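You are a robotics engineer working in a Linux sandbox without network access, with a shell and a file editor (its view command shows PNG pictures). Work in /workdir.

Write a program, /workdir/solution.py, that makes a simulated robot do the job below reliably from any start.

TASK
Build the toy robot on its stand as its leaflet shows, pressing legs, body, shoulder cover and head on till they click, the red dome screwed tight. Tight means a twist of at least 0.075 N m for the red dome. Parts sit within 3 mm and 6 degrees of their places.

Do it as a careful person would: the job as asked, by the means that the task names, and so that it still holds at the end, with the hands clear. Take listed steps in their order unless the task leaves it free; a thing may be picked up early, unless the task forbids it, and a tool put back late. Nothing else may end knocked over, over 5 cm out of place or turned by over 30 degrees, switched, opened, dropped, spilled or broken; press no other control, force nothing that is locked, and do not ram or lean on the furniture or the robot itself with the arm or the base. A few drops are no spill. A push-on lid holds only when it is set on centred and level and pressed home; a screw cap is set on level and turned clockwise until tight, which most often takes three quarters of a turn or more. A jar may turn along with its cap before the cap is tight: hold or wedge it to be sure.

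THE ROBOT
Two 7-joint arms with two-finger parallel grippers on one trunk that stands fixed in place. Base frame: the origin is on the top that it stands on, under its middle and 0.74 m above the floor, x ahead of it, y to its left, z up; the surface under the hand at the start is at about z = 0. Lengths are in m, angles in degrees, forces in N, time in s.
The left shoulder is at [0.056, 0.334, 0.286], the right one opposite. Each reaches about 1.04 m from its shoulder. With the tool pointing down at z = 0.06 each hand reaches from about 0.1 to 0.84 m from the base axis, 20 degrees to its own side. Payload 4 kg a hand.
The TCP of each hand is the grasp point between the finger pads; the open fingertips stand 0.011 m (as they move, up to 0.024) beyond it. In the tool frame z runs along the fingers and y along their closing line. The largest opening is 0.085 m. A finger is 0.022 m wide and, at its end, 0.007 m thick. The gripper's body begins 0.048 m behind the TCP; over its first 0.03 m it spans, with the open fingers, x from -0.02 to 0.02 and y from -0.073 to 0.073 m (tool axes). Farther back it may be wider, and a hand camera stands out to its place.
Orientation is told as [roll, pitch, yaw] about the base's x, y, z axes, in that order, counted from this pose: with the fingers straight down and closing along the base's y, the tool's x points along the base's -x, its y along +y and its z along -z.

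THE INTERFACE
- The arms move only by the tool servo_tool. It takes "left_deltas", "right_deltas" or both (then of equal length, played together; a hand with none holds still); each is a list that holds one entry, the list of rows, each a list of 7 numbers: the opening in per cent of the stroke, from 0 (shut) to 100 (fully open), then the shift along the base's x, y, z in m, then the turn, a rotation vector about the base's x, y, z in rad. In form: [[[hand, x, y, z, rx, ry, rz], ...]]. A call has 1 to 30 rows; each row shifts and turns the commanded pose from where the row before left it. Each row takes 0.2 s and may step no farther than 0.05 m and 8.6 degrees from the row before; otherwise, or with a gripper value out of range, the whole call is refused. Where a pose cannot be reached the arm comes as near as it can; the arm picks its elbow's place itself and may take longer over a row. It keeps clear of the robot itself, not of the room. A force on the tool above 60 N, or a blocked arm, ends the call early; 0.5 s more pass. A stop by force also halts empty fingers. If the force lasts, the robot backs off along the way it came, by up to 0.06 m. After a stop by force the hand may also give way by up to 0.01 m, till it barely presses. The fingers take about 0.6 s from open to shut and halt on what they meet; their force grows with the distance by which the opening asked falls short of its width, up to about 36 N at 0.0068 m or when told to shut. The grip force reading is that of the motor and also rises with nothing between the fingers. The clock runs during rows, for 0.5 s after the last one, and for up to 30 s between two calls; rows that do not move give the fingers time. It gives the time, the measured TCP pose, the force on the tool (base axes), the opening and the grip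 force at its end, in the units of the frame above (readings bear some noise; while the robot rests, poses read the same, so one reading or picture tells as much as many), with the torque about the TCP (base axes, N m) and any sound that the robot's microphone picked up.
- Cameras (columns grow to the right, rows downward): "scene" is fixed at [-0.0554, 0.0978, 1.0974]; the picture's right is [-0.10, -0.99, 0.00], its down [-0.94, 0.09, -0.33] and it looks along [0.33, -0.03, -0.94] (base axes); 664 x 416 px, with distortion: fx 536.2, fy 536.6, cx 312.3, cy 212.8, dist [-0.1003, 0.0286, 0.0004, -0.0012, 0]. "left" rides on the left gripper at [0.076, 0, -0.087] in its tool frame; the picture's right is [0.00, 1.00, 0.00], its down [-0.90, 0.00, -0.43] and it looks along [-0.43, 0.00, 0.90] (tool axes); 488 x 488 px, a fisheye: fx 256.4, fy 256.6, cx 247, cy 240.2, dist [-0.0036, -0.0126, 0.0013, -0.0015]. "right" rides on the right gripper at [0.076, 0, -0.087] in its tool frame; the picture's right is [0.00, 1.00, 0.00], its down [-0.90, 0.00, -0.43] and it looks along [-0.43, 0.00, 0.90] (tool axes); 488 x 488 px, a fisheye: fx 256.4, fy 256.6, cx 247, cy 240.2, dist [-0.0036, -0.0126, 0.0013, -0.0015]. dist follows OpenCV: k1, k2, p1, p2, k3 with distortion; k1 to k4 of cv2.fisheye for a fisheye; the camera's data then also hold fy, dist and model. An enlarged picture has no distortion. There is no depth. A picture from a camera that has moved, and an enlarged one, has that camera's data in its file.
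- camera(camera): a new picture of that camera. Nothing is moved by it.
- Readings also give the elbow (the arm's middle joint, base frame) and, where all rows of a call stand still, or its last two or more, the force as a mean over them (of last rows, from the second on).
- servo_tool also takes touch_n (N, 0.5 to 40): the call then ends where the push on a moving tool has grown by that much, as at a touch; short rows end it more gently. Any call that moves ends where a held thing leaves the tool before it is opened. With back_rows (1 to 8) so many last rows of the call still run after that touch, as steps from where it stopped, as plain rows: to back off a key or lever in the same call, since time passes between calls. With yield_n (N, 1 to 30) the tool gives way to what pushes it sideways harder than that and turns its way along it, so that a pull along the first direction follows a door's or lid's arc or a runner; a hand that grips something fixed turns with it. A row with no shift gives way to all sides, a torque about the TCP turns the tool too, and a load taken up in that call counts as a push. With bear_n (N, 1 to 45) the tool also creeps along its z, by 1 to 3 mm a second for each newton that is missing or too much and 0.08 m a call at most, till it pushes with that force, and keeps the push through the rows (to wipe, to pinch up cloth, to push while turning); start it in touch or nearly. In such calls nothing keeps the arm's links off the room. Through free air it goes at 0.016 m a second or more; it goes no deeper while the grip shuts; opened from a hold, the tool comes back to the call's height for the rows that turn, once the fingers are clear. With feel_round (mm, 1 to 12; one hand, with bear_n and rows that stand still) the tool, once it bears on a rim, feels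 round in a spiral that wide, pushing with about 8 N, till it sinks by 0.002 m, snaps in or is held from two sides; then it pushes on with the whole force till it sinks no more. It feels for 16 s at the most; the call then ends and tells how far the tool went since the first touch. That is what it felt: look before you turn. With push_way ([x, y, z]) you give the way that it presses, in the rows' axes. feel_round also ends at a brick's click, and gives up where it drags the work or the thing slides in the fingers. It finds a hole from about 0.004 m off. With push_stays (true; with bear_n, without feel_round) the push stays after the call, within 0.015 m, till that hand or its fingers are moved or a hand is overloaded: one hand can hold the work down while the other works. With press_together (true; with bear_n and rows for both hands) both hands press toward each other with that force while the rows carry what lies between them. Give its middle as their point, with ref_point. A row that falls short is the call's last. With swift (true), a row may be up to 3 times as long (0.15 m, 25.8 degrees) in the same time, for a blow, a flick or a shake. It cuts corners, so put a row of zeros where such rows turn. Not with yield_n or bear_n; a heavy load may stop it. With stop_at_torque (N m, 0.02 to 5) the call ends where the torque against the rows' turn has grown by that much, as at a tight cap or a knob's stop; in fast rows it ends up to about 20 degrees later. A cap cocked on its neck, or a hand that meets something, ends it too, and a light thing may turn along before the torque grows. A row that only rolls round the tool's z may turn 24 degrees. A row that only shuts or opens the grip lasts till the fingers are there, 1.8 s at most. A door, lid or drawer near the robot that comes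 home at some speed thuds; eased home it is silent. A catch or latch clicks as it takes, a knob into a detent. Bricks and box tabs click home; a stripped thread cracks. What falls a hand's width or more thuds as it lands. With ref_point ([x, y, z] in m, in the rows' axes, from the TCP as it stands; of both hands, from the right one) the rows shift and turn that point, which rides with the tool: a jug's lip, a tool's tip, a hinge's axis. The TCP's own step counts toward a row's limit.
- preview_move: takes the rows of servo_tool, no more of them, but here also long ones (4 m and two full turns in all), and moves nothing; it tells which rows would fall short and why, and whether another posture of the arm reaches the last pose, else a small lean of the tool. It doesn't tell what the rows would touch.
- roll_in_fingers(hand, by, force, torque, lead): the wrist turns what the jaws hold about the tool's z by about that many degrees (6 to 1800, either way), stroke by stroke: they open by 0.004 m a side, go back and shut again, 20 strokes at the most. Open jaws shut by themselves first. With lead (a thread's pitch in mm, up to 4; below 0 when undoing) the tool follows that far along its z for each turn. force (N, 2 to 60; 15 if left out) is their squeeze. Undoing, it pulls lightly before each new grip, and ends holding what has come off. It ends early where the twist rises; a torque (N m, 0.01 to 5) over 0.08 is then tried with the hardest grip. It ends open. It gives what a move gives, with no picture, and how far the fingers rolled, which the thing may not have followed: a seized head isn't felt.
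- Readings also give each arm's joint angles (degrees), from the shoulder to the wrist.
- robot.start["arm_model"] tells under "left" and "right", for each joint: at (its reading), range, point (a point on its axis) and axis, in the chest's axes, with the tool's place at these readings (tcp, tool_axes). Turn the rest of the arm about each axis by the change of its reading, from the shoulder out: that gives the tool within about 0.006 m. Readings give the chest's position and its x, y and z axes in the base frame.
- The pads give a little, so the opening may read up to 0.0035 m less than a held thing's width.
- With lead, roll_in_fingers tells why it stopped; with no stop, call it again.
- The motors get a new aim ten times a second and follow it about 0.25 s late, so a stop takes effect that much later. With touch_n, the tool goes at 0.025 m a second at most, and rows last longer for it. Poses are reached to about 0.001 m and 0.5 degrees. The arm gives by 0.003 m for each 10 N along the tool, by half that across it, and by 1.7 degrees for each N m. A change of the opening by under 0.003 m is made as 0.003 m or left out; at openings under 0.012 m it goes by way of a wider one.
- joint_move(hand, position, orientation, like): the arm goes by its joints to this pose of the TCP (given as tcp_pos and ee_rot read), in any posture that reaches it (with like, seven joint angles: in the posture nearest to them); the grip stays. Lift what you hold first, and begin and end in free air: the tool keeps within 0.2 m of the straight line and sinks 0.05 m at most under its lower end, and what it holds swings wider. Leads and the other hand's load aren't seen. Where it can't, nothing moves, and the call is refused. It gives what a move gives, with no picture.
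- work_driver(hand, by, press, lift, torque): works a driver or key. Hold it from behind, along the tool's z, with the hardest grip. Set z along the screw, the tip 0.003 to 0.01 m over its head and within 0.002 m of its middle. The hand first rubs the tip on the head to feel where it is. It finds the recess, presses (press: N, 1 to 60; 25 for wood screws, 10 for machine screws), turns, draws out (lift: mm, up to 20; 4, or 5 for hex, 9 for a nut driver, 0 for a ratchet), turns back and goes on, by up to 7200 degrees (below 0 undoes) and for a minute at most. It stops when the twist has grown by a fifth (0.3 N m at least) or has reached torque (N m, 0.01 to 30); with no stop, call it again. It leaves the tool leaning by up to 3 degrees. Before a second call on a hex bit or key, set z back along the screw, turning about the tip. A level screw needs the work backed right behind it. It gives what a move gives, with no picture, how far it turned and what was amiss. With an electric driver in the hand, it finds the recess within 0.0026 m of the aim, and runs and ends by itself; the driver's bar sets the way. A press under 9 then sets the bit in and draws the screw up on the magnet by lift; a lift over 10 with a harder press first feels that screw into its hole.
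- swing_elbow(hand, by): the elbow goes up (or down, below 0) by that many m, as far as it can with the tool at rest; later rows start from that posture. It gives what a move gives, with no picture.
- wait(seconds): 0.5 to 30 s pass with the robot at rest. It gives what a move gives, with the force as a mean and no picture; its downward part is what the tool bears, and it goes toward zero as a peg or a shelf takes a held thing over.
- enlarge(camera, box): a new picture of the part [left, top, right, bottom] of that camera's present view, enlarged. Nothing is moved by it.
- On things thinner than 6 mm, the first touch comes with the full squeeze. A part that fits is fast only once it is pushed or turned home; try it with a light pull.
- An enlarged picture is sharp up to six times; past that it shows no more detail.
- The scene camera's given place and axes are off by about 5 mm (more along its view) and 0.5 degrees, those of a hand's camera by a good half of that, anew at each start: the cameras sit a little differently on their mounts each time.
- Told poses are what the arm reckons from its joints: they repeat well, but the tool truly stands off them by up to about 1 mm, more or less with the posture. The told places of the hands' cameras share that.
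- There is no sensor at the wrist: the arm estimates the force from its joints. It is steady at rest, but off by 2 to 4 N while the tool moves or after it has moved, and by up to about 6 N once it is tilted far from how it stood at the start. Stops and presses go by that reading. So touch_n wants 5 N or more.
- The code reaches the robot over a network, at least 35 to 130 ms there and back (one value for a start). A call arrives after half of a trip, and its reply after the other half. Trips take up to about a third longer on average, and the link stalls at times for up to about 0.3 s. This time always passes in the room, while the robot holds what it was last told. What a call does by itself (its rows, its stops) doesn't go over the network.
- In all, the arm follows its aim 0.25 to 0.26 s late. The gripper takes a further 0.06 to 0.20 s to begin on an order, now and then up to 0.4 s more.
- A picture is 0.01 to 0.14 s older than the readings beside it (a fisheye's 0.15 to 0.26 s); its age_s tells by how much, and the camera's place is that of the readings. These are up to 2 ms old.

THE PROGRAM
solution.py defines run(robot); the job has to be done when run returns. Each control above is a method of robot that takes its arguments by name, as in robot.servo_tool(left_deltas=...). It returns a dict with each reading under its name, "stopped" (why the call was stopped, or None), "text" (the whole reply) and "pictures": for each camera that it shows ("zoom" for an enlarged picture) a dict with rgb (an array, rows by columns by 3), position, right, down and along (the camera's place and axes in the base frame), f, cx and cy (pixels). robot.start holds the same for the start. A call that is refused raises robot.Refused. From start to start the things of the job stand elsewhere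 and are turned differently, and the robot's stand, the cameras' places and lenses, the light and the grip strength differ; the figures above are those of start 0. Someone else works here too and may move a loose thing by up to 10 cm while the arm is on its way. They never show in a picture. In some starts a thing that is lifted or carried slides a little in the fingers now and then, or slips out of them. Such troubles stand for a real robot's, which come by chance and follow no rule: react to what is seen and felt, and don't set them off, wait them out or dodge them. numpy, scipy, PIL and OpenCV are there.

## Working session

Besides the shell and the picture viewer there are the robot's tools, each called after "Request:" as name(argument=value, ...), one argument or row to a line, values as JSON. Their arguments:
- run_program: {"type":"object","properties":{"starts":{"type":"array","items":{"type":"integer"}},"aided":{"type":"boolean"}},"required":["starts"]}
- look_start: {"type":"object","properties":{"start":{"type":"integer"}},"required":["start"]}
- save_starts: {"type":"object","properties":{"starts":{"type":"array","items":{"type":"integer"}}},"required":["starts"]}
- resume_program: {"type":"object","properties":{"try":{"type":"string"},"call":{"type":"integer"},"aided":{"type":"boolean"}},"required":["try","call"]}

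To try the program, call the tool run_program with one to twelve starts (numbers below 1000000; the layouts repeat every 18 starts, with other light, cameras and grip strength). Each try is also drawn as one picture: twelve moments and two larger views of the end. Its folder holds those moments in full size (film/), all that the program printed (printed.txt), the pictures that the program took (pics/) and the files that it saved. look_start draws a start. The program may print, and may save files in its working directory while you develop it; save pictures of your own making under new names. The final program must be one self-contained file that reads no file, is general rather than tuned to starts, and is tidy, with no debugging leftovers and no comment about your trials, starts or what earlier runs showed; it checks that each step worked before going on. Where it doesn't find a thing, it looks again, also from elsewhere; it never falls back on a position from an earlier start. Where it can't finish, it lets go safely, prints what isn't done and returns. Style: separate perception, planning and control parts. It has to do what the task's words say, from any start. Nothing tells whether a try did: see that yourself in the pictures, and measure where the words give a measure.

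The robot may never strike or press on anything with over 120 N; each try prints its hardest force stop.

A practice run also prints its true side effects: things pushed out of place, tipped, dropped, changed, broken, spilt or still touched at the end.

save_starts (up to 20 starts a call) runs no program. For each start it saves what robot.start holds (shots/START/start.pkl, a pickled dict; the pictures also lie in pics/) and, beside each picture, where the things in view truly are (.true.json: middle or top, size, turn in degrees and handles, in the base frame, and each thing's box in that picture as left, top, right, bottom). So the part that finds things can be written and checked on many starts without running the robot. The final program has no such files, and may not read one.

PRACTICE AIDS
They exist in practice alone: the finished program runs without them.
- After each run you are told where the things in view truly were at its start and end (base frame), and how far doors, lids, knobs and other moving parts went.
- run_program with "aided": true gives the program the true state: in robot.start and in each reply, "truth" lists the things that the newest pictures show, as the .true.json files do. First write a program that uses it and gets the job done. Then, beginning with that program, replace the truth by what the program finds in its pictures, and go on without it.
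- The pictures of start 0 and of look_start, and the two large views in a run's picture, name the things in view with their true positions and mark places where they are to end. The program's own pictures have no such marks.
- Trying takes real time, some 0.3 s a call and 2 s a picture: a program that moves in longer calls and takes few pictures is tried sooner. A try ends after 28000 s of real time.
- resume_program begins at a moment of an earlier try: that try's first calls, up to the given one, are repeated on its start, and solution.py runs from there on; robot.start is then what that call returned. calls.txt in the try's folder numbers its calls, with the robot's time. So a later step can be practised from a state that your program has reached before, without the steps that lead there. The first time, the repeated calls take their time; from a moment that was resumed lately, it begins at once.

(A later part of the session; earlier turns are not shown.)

View /workdir/runs/038_start208/film.png

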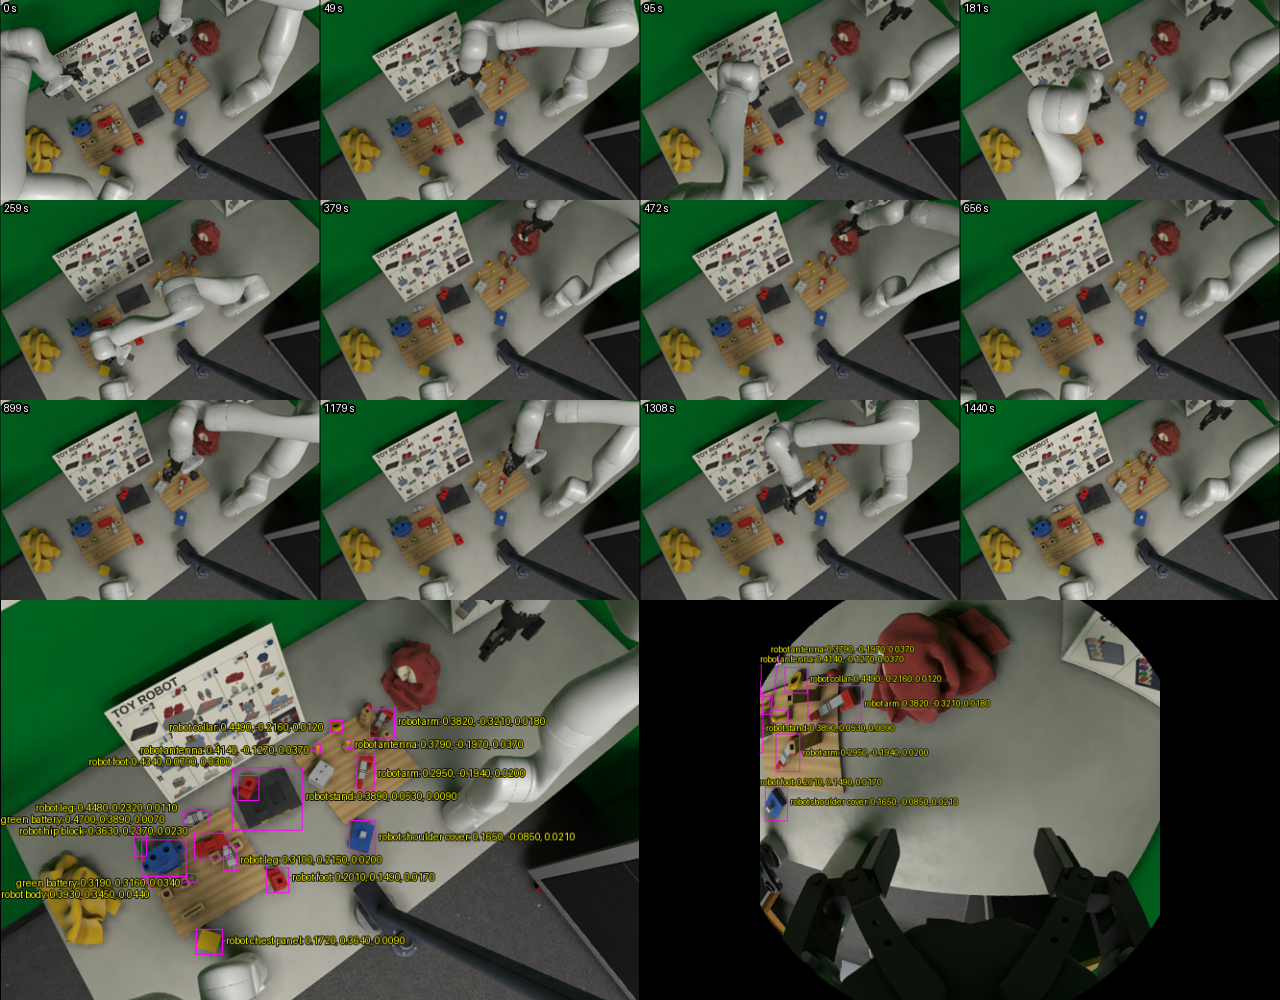

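```bash
cd /workdir/dev; cat f_hand.py; sed -n 1,200p e_plan.py
```

```text
# ======================================================================================================================
# Control: one arm with its gripper and camera
# ======================================================================================================================

class Setback(Exception):
    """A step did not go as planned."""


class Refusal(Setback):
    """The robot would not make a move."""


class Slip(Setback):
    """The load has left the fingers."""


def rows_between(start, goal, pace):
    """Equal steps from one tool pose straight to another."""
    shift, spin = goal[:3, 3] - start[:3, 3], rotvec(goal[:3, :3] @ start[:3, :3].T)
    count = int(max(np.linalg.norm(shift) / pace, np.linalg.norm(spin) / 0.12)) + 1
    return [np.r_[shift, spin] / count] * count


class Hand:
    """Sends the calls for one arm; the newest readings are shared by both."""

    def __init__(self, robot, side, readings):
        self.robot, self.side, self.readings = robot, side, readings
        self.chain = Chain(robot.start['arm_model'][side], robot.start['chest position'])
        self.lens, self.mount = robot.start['pictures'][side], Mount()
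        self.opening, self.load, self.hold, self.imprint, self.idle = STROKE, None, np.eye(4), None, 0.0

    def call(self, control, **arguments):
        try:
            reply = control(**arguments)
        except self.robot.Refused as why:
            raise Refusal(str(why)) from why
        self.readings.update(reply)
        if self.load:
            self.load.fast |= 'snap' in str(reply.get('heard'))
            self.load.pose = self.tool @ inverse(self.hold)
            if self.width < 0.0012 or 'left the tool' in str(reply.get('stopped')):
                part, self.load = self.load, None
                part.pose, part.share = shifted(part.pose, -part.hull[:, 2].min() * EZ), 0.0
                raise Slip(f'the {part.kind} slipped out of the fingers')
        return reply

    def reading(self, name):
        return np.array(self.readings[f'{self.side}_{name}'], float)

    @property
    def posture(self):
        return np.radians(self.reading('joint angles'))

    @property
    def tool(self):
        R = Rotation.from_euler('xyz', self.reading('ee_rot'), degrees=True).as_matrix()
        return pose(R @ TOOL_DOWN, self.reading('tcp_pos'))

    @property
    def width(self):
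        return float(self.reading('width'))

    @property
    def cargo(self):
        """The room that the load takes, in the tool frame."""
        return self.load.shape.boxes.at(inverse(self.hold)) if self.load else NOTHING

    @property
    def boxes(self):
        return Boxes.join([hand_boxes(self.width), self.cargo])

    @property
    def mask(self):
        """The parts of the hand that stand in the camera's way, in the tool frame."""
        return Boxes.join([finger_boxes(self.width), PALM[:2]]).grown(1.5 * MM)

    def past_load(self, view):
        """A view from the hand's present place, for the things behind its load."""
        return view.behind(self.cargo.grown(0.7 * MM).at(self.tool))

    def holds_at(self, T):
        """Takes note that the load has the pose T."""
        self.load.pose, self.hold = T, inverse(T) @ self.tool

    def rest(self):
        self.call(self.robot.wait, seconds=0.5)
        self.idle = self.reading('contact_force')[2]

    def play(self, steps, **options):
        """Plays rows of shifts and turns with the present opening."""
        rows = [[float(np.clip(100 * self.opening / STROKE, 0, 100))] + [float(v) for v in step] for step in steps]
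        for first in range(0, len(rows), 30):
            reply = self.call(self.robot.servo_tool, **{self.side + '_deltas': [rows[first:first + 30]]}, **options)
            if reply['stopped']:
                break
        return reply

    def glide(self, goal, pace=0.03, **options):
        """Goes straight to a tool pose, by at most the pace in each row."""
        return self.play(rows_between(self.tool, goal, pace), **options)

    def approach(self, goal, back, gaps, pace=0.005, touch_n=15):
        """Nears a pose along a line and mends its aim at each of the gaps to it; tells whether it met nothing."""
        return not any(self.glide(shifted(goal, gap * back), pace, touch_n=touch_n)['stopped'] for gap in gaps)

    def press(self, force):
        """Presses down and takes the push back again; gives the tool's pose under the push."""
        self.play(np.zeros((10, 6)), bear_n=force, push_way=[0, 0, -1])
        lowest = self.tool
        note('press', force, self.reading('contact_force'), self.reading('wrist_torque'))
        for _ in range(4):
            push = self.reading('contact_force')[2] - self.idle
            if push > 5:
                self.play(np.outer((1, 0, 0), (0, 0, 0.18 * MM * push, 0, 0, 0)))
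                note('eased', (self.tool - lowest)[:3, 3] / MM, self.reading('contact_force'), self.idle)
        return lowest

    def set_opening(self, opening):
        self.opening = opening
        return self.play([np.zeros(6)])

    def swing(self, posture):
        """Goes by the joints to a posture; tells whether the arm took about that one."""
        goal = self.chain.forward(posture[None])[2][0]
        turned = Rotation.from_matrix(goal[:3, :3] @ TOOL_DOWN).as_euler('xyz', degrees=True)
        try:
            reply = self.call(self.robot.joint_move, hand=self.side, position=goal[:3, 3].tolist(),
                              orientation=turned.tolist(), like=np.degrees(posture).tolist())
        except Refusal as why:
            note('REFUSED', np.degrees(self.posture).round(), np.degrees(posture).round(), goal[:3, 3], why)
            return self.trace(posture)
        if reply['stopped']:
            raise Setback(f'the {self.side} arm was stopped on its way')
        if np.abs(self.posture - posture).max() > np.radians(20):
            note('POSTURE OFF', np.degrees(self.posture).round(), np.degrees(posture).round())
        return np.abs(self.posture - posture).max() < np.radians(20)

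    def trace(self, posture):
        """Leads the tool along the way that a move by the joints would take, for as long as the arm keeps to that."""
        way = np.linspace(self.posture, posture, int(np.abs(posture - self.posture).sum() / 0.06) + 2)
        if way[0, 5] < np.radians(5) or way[-1, 5] < np.radians(15):
            return False
        tools = self.chain.forward(way)[2]
        for first in range(1, len(way), 6):
            poses = [self.tool, *tools[first:first + 6]]
            if self.play([row for a, b in zip(poses, poses[1:]) for row in rows_between(a, b, 0.04)])['stopped']:
                raise Setback(f'the {self.side} arm was stopped on its way')
            note('trace', (self.tool - poses[-1])[:3, 3] * 1000, np.degrees(self.posture - way[first:first + 6][-1]).round())
            if (np.linalg.norm((self.tool - poses[-1])[:3, 3]) > 0.005
                    or np.abs(self.posture - way[first:first + 6][-1]).max() > np.radians(25)):
                return False
        return True

    def lens_box(self, low, high):
        """The box in the fisheye picture that is enlarged to this window of the image plane."""
        corners = np.array([[(x, y) for x in (low[0], high[0])] for y in (low[1], high[1])])
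        radius = np.maximum(np.linalg.norm(corners, axis=-1, keepdims=True), 1e-9)
        bend = np.arctan(radius)
        bend = bend * (1 + sum(k * bend ** (2 * n + 2) for n, k in enumerate(self.lens['dist'])))
        u, v = np.moveaxis(corners / radius * bend * self.lens['f'] + (self.lens['cx'], self.lens['cy']), -1, 0)
        box = np.round([u[:, 0].max() - 1, v[0].max() - 1, u[:, 1].min() + 1, v[1].min() + 1])
        return np.clip(box, 0, self.lens['rgb'].shape[0]).astype(int).tolist()

    def photograph(self, middle, half, tiles=1):
        """A view of a square window of the image plane, put together from tiles by tiles enlarged pictures."""
        corner, side, pictures = np.array(middle) - half, 2 * half / tiles, []
        for place in itertools.product(range(tiles), repeat=2):
            box = self.lens_box(corner + side * (np.array(place) - 0.02), corner + side * (np.array(place) + 1.02))
            pictures.append(self.call(self.robot.enlarge, camera=self.side, box=box)['pictures']['zoom'])
        picture = stitch(pictures, corner, 2 * half) if tiles > 1 else pictures[0]
        return View(picture, self.mount, self.mask.at(self.tool))

    def look_at(self, points):
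        """A view that takes in the points."""
        self.rest()
        local = (carry(inverse(self.tool), points) - CAMERA_PLACE) @ CAMERA_AXES
        plane = np.clip(local[:, :2] / np.maximum(local[:, 2:], 0.01), -0.9, 0.9)
        half = min(max(np.ptp(plane, axis=0).max() / 2 + 0.06, 0.17), 0.8)
        return self.photograph((plane.min(0) + plane.max(0)) / 2, half, 1 + int(half > 0.5))


# ======================================================================================================================
# Planning: how a part gets from where it lies to its seat
# ======================================================================================================================

ROOM = Boxes.join([TABLE, WALL_AND_SHELF, SIDE_WALL, MAST])
PARKING = {'left': np.radians([-70, 21, 0, 81, 0, 78, -90]), 'right': np.radians([-42, 8, 0, 108, 0, 64, 48])}
VIEWING = (turn(EZ, np.arange(0.0, 360, 30))[:, None] @ turn(EX, np.array([0.0, -20, 20]))[:, None, None]
           @ turn(EY, np.array([0.0, -20, 20, -40]))[:, None, None, None]).reshape(-1, 3, 3) @ TOOL_DOWN
SHOVING = np.concatenate([VIEWING, turn(EZ, np.arange(0.0, 360, 20)) @ turn(EY, -58.0) @ TOOL_DOWN])
UNSEEN_HEIGHTS = ((0.0, 0.11), (0.49, 0.2), (0.54, 0.3))
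STANDOFF, HOVER, REGRASP, DEAD_END = 0.07, 0.04, 2.2, 100.0


class Bench:
    """What stands on the table, and the corners of the part of it that has been looked over."""

    def __init__(self):
        self.things, self.clutter = [], NOTHING
        self.low = self.high = np.zeros(2)

    def of_kind(self, kind):
        return [thing for thing in self.things if thing.kind == kind]

    def others(self, *without):
        return [thing for thing in self.things if thing not in without]

    def obstacles(self, *without):
        sides = [(-1.5, self.low[1] - 0.06), (self.high[1] + 0.06, 1.5)] if self.of_kind('leaflet') else [(-1.5, 1.5)]
        unseen = Boxes.spanning(*[(x, 0.7, *side, 0.0, z) for side in sides for x, z in UNSEEN_HEIGHTS])
        return Boxes.join([ROOM, unseen, self.clutter, boxes_of(self.others(*without))])

    def free_spots(self, part, count=24):
        """The level spots with the most room for a part."""
        spots = lattice((0.12, self.low[1] + 0.05), (0.46, self.high[1] - 0.05), 0.015).reshape(-1, 3)
        ring = 0.5 * part.shape.size * turn(EZ, np.arange(0.0, 360, 45)) @ EX
        heights = top_heights(spots[:, None] + ring, plates_of(self.things))
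        spots = (spots + heights[:, :1] * EZ)[np.ptp(heights, axis=1) < MM]
        room = Boxes.join([solids_of(self.others(part)), self.clutter]).clearance(spots + 0.015 * EZ)
        worth = np.where(room > 0.5 * part.shape.size + 0.004, np.minimum(room, 0.08), -np.inf)
        worth, kept = worth - 0.03 * np.linalg.norm(spots - part.middle, axis=1), []
        while len(kept) < count and np.isfinite(worth).any():
            kept.append(spots[worth.argmax()])
            worth[np.linalg.norm(spots - kept[-1], axis=1) < 0.04] = -np.inf
        return np.reshape(kept, (-1, 3))


class Seat:
    """A place for a part on its hosts; a part that sits on two lies in line with them."""

    def __init__(self, joint, place, hosts):
        self.joint, self.place, self.hosts = joint, place, hosts

    @property
    def mouths(self):
        return np.array([carry(host.pose @ self.place, [self.joint.mouth])[0] for host in self.hosts])

    @property
    def pose(self):
        """The level pose straight under the mouths, which is the one to aim at even if the hosts lean."""
        mouths, across = self.mouths, (self.hosts[0].pose @ self.place)[:3, 0]
        if len(mouths) > 1:
            across = (mouths[1] - mouths[0]) * np.sign((mouths[1] - mouths[0]) @ across)
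        R = turn(EZ, heading(across))
        return pose(R, mouths.mean(0) - R @ self.joint.mouth)

    @property
    def overhang(self):
        """The level way that leads the part away from the host."""
        return self.pose[:3, :3] @ self.joint.aside

    def holds(self, part):
        return apart(part.shape, part.pose, self.pose) < 0.0035

    def offset(self, part):
        """Where the part's peg is, from the mouth."""
        return carry(part.shape.likest(part.pose, self.pose), [self.joint.peg])[0] - self.mouths.mean(0)

    def has_caught(self, part):
        """Whether the part has gone some way into a tight seat, about as it should."""
        x, y, z = self.offset(part)
        return (not self.joint.drop and np.hypot(x, y) < 0.004 and -self.joint.entry - 0.003 < z < -0.001
                and angle(inverse(self.pose) @ part.shape.likest(part.pose, self.pose)) < 15)

    def taken(self, kind, bench, *without):
        """Whether a part of this kind sits there."""
        peg = carry(self.pose, [self.joint.peg])[0]
        return any(np.linalg.norm((carry(thing.pose, [self.joint.peg])[0] - peg)[:2]) < 0.006
                   for thing in bench.of_kind(kind) if thing not in without)


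def seats_on(kind, joint, hosts):
    groups = [hosts] if kind == 'hip' else [[host] for host in hosts]
    return [Seat(joint, place, group) for group in groups for place in joint.places]


@functools.cache
def jaw_boxes(width):
    """The room that the fingers take as they close on a thing of this width."""
    wide = finger_boxes(width + PLAY)
    return Boxes.join([finger_boxes(width)[:2], wide[:4], wide[4:].grown(1.5 * MM)])


def penalty(gaps, least, ample):
    return np.where(gaps < least, np.inf, ramp(gaps, ample, least))


def hand_costs(tools, widths, obstacles, strict=1.0):
    """What it costs to have the hand at each tool pose, for its tilt and for tight room."""
    tilts, widths = slant(-tools[..., :3, 2]), np.broadcast_to(widths, tools.shape[:-2])
    costs = np.where((tilts < 95) & (tools[..., 2, 3] > 0), (tilts / 55) ** 2, np.inf)
    for width in np.unique(widths):
        chosen = np.isfinite(costs) & (widths == width)
        costs[chosen] += penalty(jaw_boxes(width).at(tools[chosen]).gap(obstacles, 0.005), 0.0015 * strict, 0.005)
    chosen = np.isfinite(costs)
    costs[chosen] += penalty(PALM.at(tools[chosen]).gap(obstacles, 0.016), 0.002 + 0.004 * strict, 0.016)
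    return costs


class Arm:
    """One arm as the planner sees it, with the other one parked."""

    def __init__(self, side, chains):
        other = next(name for name in chains if name != side)
        self.side, self.chain = side, chains[side]
        self.partner = chains[other].boxes(PARKING[other])

    def postures(self, tools, obstacles):
        """The postures that reach the tool poses with the arm clear: the index of the pose, the posture, its cost."""
        index, q, awkward = self.chain.postures(tools)
        costs = 1.5 * awkward + penalty(self.chain.room(q, Boxes.join([obstacles, self.partner])), 0.008, 0.03)
        costs += penalty(PALM.at(tools).gap(Boxes.join([self.partner, self.chain.column.grown(0.015)])), 0.005, 0.02)[index]
        keep = costs < 3.0
        return index[keep], q[keep], costs[keep]

    def costs(self, tools):
        index, _, costs = self.postures(tools, ROOM)
        least = np.full(len(tools), np.inf)
        np.minimum.at(least, index, costs)
        return least

    def viewpoint(self, thing, bearing, distance, obstacles, others, near):
        """The cost and the posture for a good look down at a thing from about this bearing."""
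        swing, steep, farther = (v.ravel() for v in np.meshgrid([0, -25, 25, -50, 50], [36, 24, 48, 10], [1, 1.3, 1.7]))
        sights = -turn(EZ, 1.0 * bearing + swing) @ turn(EY, 1.0 * steep) @ EZ
        eyes = thing.middle - sights * distance * farther[:, None]
        probes = thing.middle + 0.6 * (thing.hull - thing.middle)
        hidden = np.array([others.hide(probes[probes[:, 2] >= thing.middle[2]], eye).mean() for eye in eyes])
        seen = sights @ (VIEWING @ CAMERA_AXES)
        x, y = np.moveaxis(seen[..., :2] / np.maximum(seen[..., 2:], 0.01), -1, 0)
        costs = (np.abs(swing) / 30 + np.abs(steep - 36) / 18 + 2 * (farther - 1) + 4 * hidden
                 + slant(-VIEWING[:, None, :, 2]) / 50 + np.where((np.abs(x) < 0.3) & (-0.5 < y) & (y < 0.22), 0, np.inf))
        order = np.argsort(costs, axis=None)[:np.isfinite(costs).sum()]
        for batch in np.array_split(order, len(order) // 120):
            turned, eye = np.unravel_index(batch, costs.shape)
            tools = pose(VIEWING[turned], eyes[eye] - VIEWING[turned] @ CAMERA_PLACE)
            clear = hand_boxes(STROKE).at(tools).gap(Boxes.join([obstacles, self.partner]), 0.03) > 0.022
            index, postures, awkward = self.postures(tools[clear], obstacles)
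            totals = costs.ravel()[batch[clear][index]] + awkward + 0.25 * np.abs(postures - near).max(1)
            if (awkward < 1.2).any():
                return totals.min(), postures[totals.argmin()]
        return np.inf, None

    def entrance(self, tool, shifts, hand, obstacles, near):
        """The posture at the first shift of the tool pose, if the hand can go straight from that to each shift."""
        ways = [shifted(tool, np.linspace(0, 1, 8)[1:, None] * shift) for shift in shifts]
        if hand.at(np.concatenate(ways)).gap(Boxes.join([obstacles, self.partner, self.chain.column]), 0.002).min() < 0.0:
            return None
        _, postures, costs = self.postures(tool[None], obstacles)
        for q in postures[np.argsort(costs + 0.08 * np.abs(postures - near).sum(1))][:4]:
            paths = [self.chain.follow(q, way) for way in ways]
            if all(path is not None and self.chain.room(path, obstacles).min() > 0.005 for path in paths):
                return paths[0][-1]
        return None


class Berth:
    """A pose in which a part is taken or left; `costs` rates it by arm, drop, likeness, grasp and half turn."""

    def __init__(self, shape, T, obstacles, arms, seat=None, toll=0.0):
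        self.shape, self.seat, self.toll, self.onward, self.lies = shape, seat, toll, DEAD_END, shape.likenesses()
        self.drops = np.linspace(0, seat.joint.drop, 1 + int(seat.joint.drop / 0.0066)) if seat else np.zeros(1)
        self.poses = shifted(T @ self.lies, self.drops[:, None, None] * EZ)
        grasps = grasps_of(shape)
        holds = grasps.tools[:, None] @ HALF_TURN
        tools = self.poses[:, :, None, None] @ holds
        costs = hand_costs(tools, grasps.widths[:, None], obstacles)
        costs += self.surcharges(holds, grasps.centres, grasps.spreads)
        widths = np.broadcast_to(grasps.widths[:, None], costs.shape)
        for rise in (0.015, 0.035, 0.06) if arms[0] else ():
            free = np.isfinite(costs)
            costs[free] += np.where(hand_costs(shifted(tools[free], rise * EZ), widths[free], obstacles, 0.0) < np.inf, 0, np.inf)
        self.costs = np.array([costs + self.arm_costs(arm, tools, costs, grasps.groups) if arm else costs + 0.3
                               for arm in arms])

    def surcharges(self, holds, centres, spreads):
        """What a drop costs, a hold that the push into the seat would twist or tip, and one that spoils the view."""
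        if self.seat is None:
            return np.zeros(self.poses.shape[:2] + holds.shape[:2])
```

```bash
cd /workdir/dev; sed -n 200,463p e_plan.py; cat b_models.py
```

```text
            return np.zeros(self.poses.shape[:2] + holds.shape[:2])
        poses, joint = self.poses[:, :, None, None], self.seat.joint
        tools = poses @ holds
        levers = carry(poses, centres[:, None, None])[..., 0, :] - carry(self.seat.pose, [joint.peg])
        twists = np.abs((np.cross(levers, EZ) * tools[..., :3, 1]).sum(-1)) / spreads[:, None]
        tipping = np.linalg.norm(levers[..., :2], axis=-1) / 0.02 * joint.clicks
        sights = unit(carry(tools, [CAMERA_PLACE]) - carry(poses, [self.shape.middle]))[..., 0, :]
        blind = 0.6 * ramp(slant(sights), 25, 10) + 1.5 * ramp(sights @ self.seat.overhang, -0.002, -0.006)
        costs = 50 * self.drops[:, None, None, None] + 0.3 * twists + tipping ** 2 + blind
        if joint.screws:
            upright = (slant(-holds[..., :3, 2]) < 6) & (np.linalg.norm(holds[..., :2, 3], axis=-1) < 0.002)
            costs += np.where(upright, 0.0, 2 * REGRASP)
        return costs

    @staticmethod
    def arm_costs(arm, tools, costs, groups):
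        """The arm's costs, worked out once for all holds that turn the tool alike."""
        _, likeness, grasp, half = np.indices(costs.shape, sparse=True)
        keys = np.broadcast_to((likeness * (groups.max() + 1) + groups[grasp]) * 2 + half, costs.shape)
        order = np.argsort(costs, axis=None)[:np.isfinite(costs).sum()]
        used, first = np.unique(keys.ravel()[order], return_index=True)
        table = np.full(keys.max() + 1, np.inf)
        table[used] = arm.costs(tools.reshape(-1, 4, 4)[order[first]])
        return table[keys]

    @property
    def leaving(self):
        return self.costs.min((1, 2))

    @property
    def taking(self):
        return self.costs[:, 0].min(1) + grasps_of(self.shape).flaws[:, None]

    def strike(self, side, grasp, half, likeness=slice(None)):
        """Rules out a hold that has failed a closer check, and doubts those that turn the tool alike."""
        groups, costs = grasps_of(self.shape).groups, self.costs[side % len(self.costs)]
        costs[:, likeness, groups == groups[grasp], half] += 0.7
        costs[:, likeness, grasp, half] = np.inf


def grounded(shape, T):
    """The pose in which the shape, turned as in T, touches the table at the origin."""
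    corners = shape.hull @ T[:3, :3].T
    return pose(T[:3, :3], -corners.mean(0) * (1 - EZ) - corners[:, 2].min() * EZ)


class Placing(NamedTuple):
    """Where to leave a part: the seat if any, its pose in that, how far above it is let go, the posture over it."""
    seat: Seat
    lie: np.ndarray
    drop: float
    posture: np.ndarray = None

    @property
    def pose(self):
        return self.seat.pose @ self.lie if self.seat else self.lie


class Pick(NamedTuple):
    """How to take a part: its pose, the tool's pose in it, the posture from which the hand goes in, where it goes."""
    arm: Arm
    pose: np.ndarray
    grasp: int
    half: int
    hold: np.ndarray
    posture: np.ndarray
    placing: Placing = None


class Itinerary:
    """The cheapest ways of a part to one of the seats, by way of a holder or the table where it needs another grip."""

    def __init__(self, bench, arms, part, seats, regrasp, failed=()):
        self.bench, self.arms, self.part, self.grasps = bench, arms, part, grasps_of(part.shape)
        self.obstacles, self.regrasp, self.checks, shape = bench.obstacles(part), regrasp, 250, part.shape
        self.failed = [(arms.index(pick.arm), pick.grasp, pick.half) for pick in failed]
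        self.goals = [self.berth(seat.pose, seat) for seat in seats]
        holder = HOLDERS.get(part.kind)
        holders = seats_on(part.kind, holder, bench.of_kind(holder.host)) if holder else []
        self.stops = [self.berth(seat.pose, seat) for seat in holders
                      if not seat.taken(part.kind, bench, part) and self.fits(seat)]
        for T, margin in shape.rests:
            rolls = not shape.turns and abs(T[2, 2]) < 0.99
            if margin > 9:
                self.stops.append(Berth(shape, T, TABLE, [None], toll=1.4 * max(ramp(margin, 25, 10), rolls)))
        self.last_resort = Berth(shape, grounded(shape, part.pose), TABLE, [None])
        self.rate()

    def berth(self, T, seat=None):
        """The berth at a pose, without the holds that have failed before."""
        berth = Berth(self.part.shape, T, self.obstacles, self.arms, seat)
        for hold in self.failed:
            berth.strike(*hold)
        return berth

    def fits(self, seat):
        others = Boxes.join([boxes_of(self.bench.others(self.part, *seat.hosts)), self.bench.clutter])
        return self.part.shape.boxes.at(seat.pose).gap(others) > 0.002

    def rate(self):
        """Works out what remains to be paid after each stop, and with each arm, grasp and half turn."""
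        berths, taking = self.goals + self.stops, [stop.taking + stop.toll * self.regrasp for stop in self.stops]
        leaving = np.broadcast_arrays(*[berth.leaving for berth in berths], np.zeros((len(self.arms), 1, 1)))[:-1]
        onward = np.r_[np.zeros(len(self.goals)), np.full(len(self.stops), DEAD_END)]
        for _ in range(4):
            totals = leaving + onward[:, None, None, None]
            self.remaining, self.next = totals.min(0), totals.argmin(0)
            onward[len(self.goals):] = [min(self.regrasp + (each + self.remaining).min(), DEAD_END) for each in taking]
        for berth, value in zip(berths, onward):
            berth.onward = value

    def totals(self, berth):
        """What the whole way from a berth costs, by arm, likeness, grasp and half turn."""
        return berth.costs[:, 0] + (self.grasps.flaws[:, None] + self.remaining)[:, None]

    def pick(self, T, postures, active, bound=DEAD_END):
        """The best way to take the part from a pose that has been checked all the way to a seat, or None."""
        start, switching = self.berth(T), [arm.side != active for arm in self.arms]
        while self.checks > 0:
            totals = self.totals(start) + 0.4 * np.reshape(switching, (-1, 1, 1, 1))
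            if totals.min() > bound:
                break
            self.checks -= 1
            side, likeness, grasp, half = np.unravel_index(totals.argmin(), totals.shape)
            arm, T, hold = self.arms[side], start.poses[0, likeness], self.grasps.tools[grasp] @ HALF_TURN[half]
            tool, berth = T @ hold, (self.goals + self.stops)[self.next[side, grasp, half]]
            posture = arm.entrance(tool, [-STANDOFF * tool[:3, 2], STANDOFF * EZ], self.hand(grasp), self.obstacles,
                                   postures[arm.side])
            if posture is None:
                start.strike(side, grasp, half, likeness)
                continue
            pick = Pick(arm, T, grasp, half, hold, posture)
            placing = next(self.placings(pick, [berth], 1.0), None)
            if placing and self.leads_on(pick, placing, berth, postures):
                return pick._replace(placing=placing)
            berth.strike(side, grasp, half)
            self.rate()
        return None

    def hand(self, grasp):
        return Boxes.join([jaw_boxes(self.grasps.widths[grasp]), PALM])

    def leads_on(self, pick, placing, berth, postures):
        """Whether the part can be carried to its placing and, if that is only a stop, be taken on from there."""
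        arm, loaded = pick.arm, Boxes.join([self.hand(pick.grasp), self.part.shape.boxes.at(inverse(pick.hold))])
        router = Router(arm.chain, Boxes.join([self.obstacles, arm.partner]), loaded, [pick.posture, placing.posture])
        return router.route() and (berth in self.goals or self.pick(
            placing.pose, postures | {arm.side: placing.posture}, arm.side, berth.onward - self.regrasp + 2.0))

    def destination(self, pick, aside):
        """Where to bring the part as it is really held: as planned if that still goes; aside is on the table."""
        berths = [berth for berth in self.goals + self.stops if not (aside and berth.seat)]
        planned = None if aside else self.checked(pick, pick.placing, 0.0)
        return planned or next(itertools.chain(self.placings(pick, berths, 0.0),
                                               self.placings(pick, [self.last_resort], 0.0)), None)

    def placings(self, pick, berths, strict):
        """The ways to leave the part in one of the berths, the best first."""
        grasps, grasp, hold, options = self.grasps, pick.grasp, pick.hold, []
        for berth in berths:
            costs = hand_costs(berth.poses @ hold, grasps.widths[grasp], self.obstacles if berth.seat else TABLE, strict)
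            costs += berth.surcharges(hold[None, None], grasps.centres[[grasp]], grasps.spreads[[grasp]])[..., 0, 0]
            if berth.seat:
                costs += pick.arm.costs((berth.poses @ hold).reshape(-1, 4, 4)).reshape(costs.shape)
            order = np.argsort(costs, axis=None)[:min(np.isfinite(costs).sum(), 4 if berth.seat else 1)]
            options += [(costs.flat[k] + berth.onward, berth, *np.unravel_index(k, costs.shape)) for k in order]
        for _, berth, drop, likeness in sorted(options, key=lambda option: option[0]):
            T = berth.poses[0, likeness]
            lies = [berth.lies[likeness]] if berth.seat else self.on_table(berth, T, pick.arm, grasp, hold, strict)
            yield from filter(None, (self.checked(pick, Placing(berth.seat, lie, berth.drops[drop]), strict)
                                     for lie in lies))

    def checked(self, pick, placing, strict):
        """The placing with its posture if the hand can get in and out, else None."""
        tool, hand = shifted(placing.pose, placing.drop * EZ) @ pick.hold, self.hand(pick.grasp)
        shifts = [HOVER * EZ, -STANDOFF * tool[:3, 2]]
        if placing.seat:
            out, aside = (placing.seat.joint.entry - placing.drop) * EZ, placing.seat.overhang
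            shifts = [out + aside + HOVER * EZ, out + 0.008 * EZ, shifts[1]]
        posture = pick.arm.entrance(tool, shifts, hand.grown((strict - 1) * MM), self.obstacles, pick.posture)
        return None if posture is None else placing._replace(posture=posture)

    def on_table(self, berth, rest, arm, grasp, hold, strict):
        """Poses on free spots in which the part can be left so and then be taken with a better grip."""
        grasps = self.grasps
        moves = pose(turn(EZ, np.arange(0.0, 360, 30)), self.bench.free_spots(self.part)[:, None]).reshape(-1, 4, 4)
        costs = hand_costs(moves @ rest @ hold, grasps.widths[grasp], self.obstacles, strict)
        moves, costs = moves[np.argsort(costs)[:120]], np.sort(costs)[:120]
        costs += arm.costs(moves @ rest @ hold)
        totals = self.totals(berth)
        ceiling, onward = totals.min() + 2.0, np.full(len(moves), np.inf if strict else DEAD_END)
        for _ in range(6):
            side, likeness, then, half = best = np.unravel_index(totals.argmin(), totals.shape)
            if totals[best] < ceiling:
                tools = moves @ berth.poses[0, likeness] @ grasps.tools[then] @ HALF_TURN[half]
                onward = np.minimum(onward, hand_costs(tools, grasps.widths[then], self.obstacles)
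                                    + self.arms[side].costs(tools) + totals[best] - berth.costs[0, 0][best[1:]])
            totals[side, :, grasps.groups == grasps.groups[then]] = np.inf
        order = np.argsort(costs + onward)[:4]
        return moves[order[np.isfinite(costs + onward)[order]]] @ rest


class Shove(NamedTuple):
    """A push with the shut fingers: the tool's pose behind the part, the way, the posture from which it goes in."""
    arm: Arm
    tool: np.ndarray
    way: np.ndarray
    posture: np.ndarray


def promising_slides(itinerary):
    """The clear slides of a part that let it be gripped or bring it nearer to a free spot, the best first."""
    part, spots = itinerary.part, itinerary.bench.free_spots(itinerary.part)
    ways = np.concatenate([length * turn(EZ, np.arange(0.0, 360, 20)) @ EX for length in (0.02, 0.04, 0.06)])
    tracks = shifted(part.pose, np.linspace(0, 1, 7)[:, None, None] * ways + 0.003 * EZ)
    gaps = part.shape.boxes.at(tracks).gap(itinerary.obstacles, 0.001)
    ways, spots = ways[gaps.min(0) > gaps[0] - 0.0015], spots[spots[:, 0] > 0.2] - part.middle
    gains = np.linalg.norm(spots, axis=1).min(initial=1) - np.linalg.norm(spots - ways[:, None], axis=2).min(1, initial=1)
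    costs = np.minimum([itinerary.totals(itinerary.berth(shifted(part.pose, way))).min() for way in ways], DEAD_END)
    costs -= 40 * gains
    return ways[np.argsort(costs)[:np.sum(costs < DEAD_END - 0.4)]]


def shove_for(itinerary, postures):
    """A push that slides a hemmed-in part to where the fingers have more room for it, or None."""
    part, obstacles, hand = itinerary.part, itinerary.obstacles, hand_boxes(0.0)
    tips = carry(part.pose, [part.shape.weight]) - tip_reach(0.0) * SHOVING[:, :, 2]
    tips[:, 2] = part.hull[:, 2].min() + 0.004 - carry(pose(SHOVING), hand.corners())[..., 2].min(1)
    entering = Boxes.join(hand.at(pose(p=-back * EZ)) for back in (0.0, 0.02, 0.04))
    for way in promising_slides(itinerary):
        tools = pose(SHOVING, tips - np.arange(0.01, 0.08, 0.002)[:, None, None] * unit(way))
        tools = tools[(entering.at(tools).gap(part.boxes, 0.004) > 0.003).argmax(0), np.arange(len(SHOVING))]
        way = way + 0.004 * unit(way)
        room = hand_costs(tools, 0.0, obstacles) + hand_costs(shifted(tools, way), 0.0, obstacles)
        tools, room = tools[np.isfinite(room)], room[np.isfinite(room)]
        costs = np.array([room + arm.costs(tools) for arm in itinerary.arms])
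        for k in np.argsort(costs, axis=None)[:min(np.isfinite(costs).sum(), 10)]:
            arm, tool = itinerary.arms[k // len(tools)], tools[k % len(tools)]
            posture = arm.entrance(tool, [-STANDOFF * tool[:3, 2], way], hand, obstacles, postures[arm.side])
            if posture is not None:
                return Shove(arm, tool, way, posture)
    return None


class Doubt:
    """The odds of where a hole lies about the place where it is seen; they spread most along the line of sight."""

    SPOTS = lattice((-0.005, -0.005), (0.0051, 0.0051), 0.0002)

    def __init__(self):
        self.odds = self.missed = np.ones(self.SPOTS.shape[:2])

    def renew(self, sight):
        """Starts from a new look; what was felt before still counts, but less."""
        along = unit(sight * (1 - EZ))
        distances = np.hypot(self.SPOTS @ along / (1.1 * MM), self.SPOTS @ np.cross(EZ, along) / (0.6 * MM))
        self.odds, self.missed = (1 + distances ** 2 / 4) ** -3, self.missed ** 0.7

    def likeliest(self):
        return self.SPOTS.reshape(-1, 3)[cv2.GaussianBlur(self.odds * self.missed, (0, 0), 2.0).argmax()]

    def rule_out(self, *spots):
        distances = np.min([np.linalg.norm((self.SPOTS - spot)[..., :2], axis=-1) for spot in spots], 0)
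        self.missed = self.missed * (0.05 + 0.95 * ramp(distances, 0.35 * MM, 0.75 * MM))


def holder(x, y, size, top, hole=None, circular=False):
    """A wooden holder on a board, with the hole in its top."""
    pieces = [block(around(x, size[0]), around(y, size[1]), (9, top), WOOD, 0.3)]
    return pieces + ([mark(EZ, around(x, hole[0]), around(y, hole[1]), (top, top), circular=circular)] if hole else [])


SIDES = (-1, 1)
SHAPES = {
    'stand': Shape(block(150, 110, (0, 18), DARK), *[mark(EZ, around(s * 25, 33.2), 57.2, (18, 18)) for s in SIDES],
                   mark(-EY, 80, (-55, -55), (3, 15), YELLOW), step=3.0),
    'foot': Shape(block(32, 56, (0, 9), RED, 0.8), block(32, (-8, 26), (9, 24), RED),
                  block(30, (-26, -9), (6, 15), RED, 2.5), mark(EZ, 13.2, around(8, 13.2), (24, 24))),
    'leg': Shape(block(21, 21, (11, 51), GREY, 1.5), block(12, 12, (0, 11), GREY, 1.0), post(10, (51, 62), GREY, 0.8),
                 *[block(22, 22, around(z, 2), DARK, 0.3) for z in (26, 31, 36)], turns=4),
    'hip': Shape(block(78, 34, (0, 18), RED, 0.8), block(30, 16, (18, 28), RED, 0.8),
                 *[mark(-EZ, around(s * 25, 11), 11, (0, 0), circular=True) for s in SIDES], turns=2),
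    'body': Shape(block(70, 50, (0, 62), BLUE, 0.3), block(12, (-17.6, -10.4), (62, 70), BLUE, 0.8),
                  *[block((s * 35, s * 53), 22, (30, 50), BLUE) for s in SIDES],
                  *[block((s * 22.5, s * 25.5), (-31, -25), (10, 38), BLUE, 0.3) for s in SIDES],
                  *[block((s * 18.5, s * 22.5), (-31, -29), (10, 38), BLUE, 0.3) for s in SIDES],
                  block(51, (-31, -25), (7, 10), BLUE, 0.3),
                  *[mark(EZ, around(s * 45.2, 8.8), 9.2, (50, 50)) for s in SIDES],
                  *[mark(EZ, around(s * 17.5, 15), around(7, 15), (62, 62), circular=True) for s in SIDES],
                  mark(-EZ, 31, 17, (0, 0)), step=2.5),
    'battery': Shape(post(14, (0, 36), GREEN), post(14, (36, 48.5), ANY), post(5.5, (48.5, 50), ANY), step=1.5,
                     turns=0),
    'panel': Shape(block(44, (-3, 0), (0, 50), YELLOW, 0.8), block(28, (-18, -3), (29, 49), DARK, 1.0),
                   *[mark(-EY, around(x, 8.2), (-3, -3), around(17, 8.2), ANY, True) for x in (-10.6, 0, 10.6)],
                   mark(-EY, 17.6, (-18, -18), around(38.7, 17.6), ANY, True)),
    'cover': Shape(block(70, 50, (0, 20), BLUE, 0.3), block(14, 14, (20, 42), GREY, 0.8),
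                   mark(-EY, 40, (-25, -25), (5, 15), YELLOW), step=2.5),
    'arm': Shape(block(16, 16, (18, 72), GREY, 1.5), block((-10, 24), 20, (72, 90), RED, 2.5),
                 block(around(17, 8), 8, (58, 72), RED, 0.8), block(12, 24, (13.5, 18), RED, 1.0),
                 *[block(12, (s * 7.5, s * 12), (0, 13.5), RED, 1.0) for s in SIDES],
                 *[block(17, 17, around(z, 1.6), DARK, 0.3) for z in (41, 46)]),
    'collar': Shape(post(36, (0, 10), YELLOW, 0.2), mark(EZ, 21, 21, (10, 10), circular=True),
                    mark(-EZ, 21, 21, (0, 0), circular=True), turns=0, reversible=True),
    'head': Shape(block(56, 42, (0, 40), GREY, 0.8), post(5, (40, 48.5), ANY, 0.8),
                  *[mark(EZ, around(s * 21.7, 6), 6, (40, 40), circular=True) for s in SIDES],
                  *[mark(-EY, around(s * 12, 12), (-21, -21), around(24.7, 12), YELLOW, True) for s in SIDES],
                  mark(-EY, 28, (-21, -21), (6.3, 13.4)), step=2.5),
    'dome': Shape(post(22, (0, 12.5), RED, 0.5), post(20.6, (2, 24.4), RED, 10.0), step=1.5, turns=0),
    'antenna': Shape(post(8, (12, 42), YELLOW), post(5, (0, 12), YELLOW), post(12, (42, 52), YELLOW, 3.5), step=1.5,
                     turns=0),
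    'board': Shape(block(230, 260, (0, 9), WOOD, 0.3), step=4.0, turns=2),
    'slot board': Shape(block(230, 260, (0, 9), WOOD, 0.3), *holder(-75, 70, (18, 60), 26.5, (3.8, 45.4)),
                        *[p for y in (-100, -40) for p in holder(10, y, (28, 28), 23, (13.2, 13.2))],
                        *[p for y in (55, 105) for p in holder(-5, y, (26, 26), 26, (15.2, 15.2), True)], step=4.0),
    'post board': Shape(block(230, 260, (0, 9), WOOD, 0.3), *holder(85, 70, (18, 18), 23), *holder(50, 0, (18, 18), 23),
                        *[p for x in (0, 80) for p in holder(x, -81.4, (21.6, 16), 89.4, (9, 9))], step=4.0),
    'leaflet': Shape(block(418, (0, 4), (0, 296), GREY, 0.3),
                     *[mark(-EY, around(x, 79), (0, 0), (6.3, 92)) for x in range(-160, 161, 80)], step=8.0),
}
# Things that stand level on the table: their pose when unturned, their usual turn and how far that may be off.
FURNISHINGS = {'board': (pose(), 0, 10), 'post board': None, 'slot board': None, 'stand': (pose(), 0, 180),
               'toy': (pose(), 0, 180), 'leaflet': (pose(turn(EX, -30.0), (0, 0, 0.007)), -90, 8)}
COUNTS = {'body': 1, 'cover': 1, 'hip': 1, 'foot': 2, 'panel': 1, 'collar': 1, 'antenna': 2, 'head': 1, 'arm': 2,
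          'dome': 1, 'battery': 2, 'leg': 2}


class Joint(NamedTuple):
    """Where parts of a kind sit on their host, how deep they enter it, how far they may slide home by themselves,
    which way they keep aside from the host on their way down, and which later part keeps them from coming off."""
    host: str
    places: list
    entry: float
    drop: float = 0.0
    clicks: bool = False
    screws: bool = False
    peg: tuple = (0.0, 0.0, 0.0)
    aside: tuple = (0.0, 0.0, 0.0)
    keeper: str = None

    @property
    def mouth(self):
        return self.peg + self.entry * EZ

    @property
    def fastens(self):
        return self.clicks or self.screws


def at(x, y, z, degrees=0.0):
    return pose(turn(EZ, degrees), MM * np.array([x, y, z]))


ARM_PEG = dict(peg=(17 * MM, 0.0, 58 * MM), aside=(-17 * MM, 0.0, 0.0))
LEAFLET = {
    'foot': Joint('stand', [at(s * 25, 0, 12) for s in SIDES], 6 * MM, keeper='leg'),
    'leg': Joint('foot', [at(0, 8, 13)], 11 * MM, clicks=True),
    'hip': Joint('leg', [at(0, 0, 51)], 11 * MM, keeper='body'),
    'body': Joint('hip', [at(0, 0, 18)], 10 * MM, clicks=True),
    'battery': Joint('body', [at(s * 17.5, 7, 26) for s in SIDES], 36 * MM, 7 * MM, keeper='cover'),
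    'panel': Joint('body', [at(0, -25.5, 10)], 28 * MM, 20 * MM, aside=(0.0, -12 * MM, 0.0), keeper='cover'),
    'cover': Joint('body', [at(0, 0, 62)], 8 * MM, clicks=True),
    'arm': Joint('body', [at(-62.2, 0, -22), at(62.2, 0, -22, 180.0)], 14 * MM, **ARM_PEG),
    'collar': Joint('cover', [at(0, 0, 20)], 22 * MM, 14 * MM, keeper='head'),
    'head': Joint('cover', [at(0, 0, 30)], 12 * MM, clicks=True),
    'dome': Joint('head', [at(0, 0, 40)], 8.5 * MM, screws=True),
    'antenna': Joint('head', [at(s * 21.7, 0, 28) for s in SIDES], 12 * MM),
}
HOLDERS = {
    'arm': Joint('post board', [at(x, -81.4 - s * 17, 17.4, s * 90.0) for x in (0, 80) for s in SIDES], 14 * MM,
                 **ARM_PEG),
    'panel': Joint('slot board', [at(-75 + s * 1.5, 70, 10, -s * 90.0) for s in SIDES], 16.5 * MM, 8 * MM),
}
SOCKETS = {'battery': {'slot board': [at(-5, 55, 9), at(-5, 105, 9)]},
           'antenna': {'post board': [at(85, 70, 11), at(50, 0, 11)]}}
```

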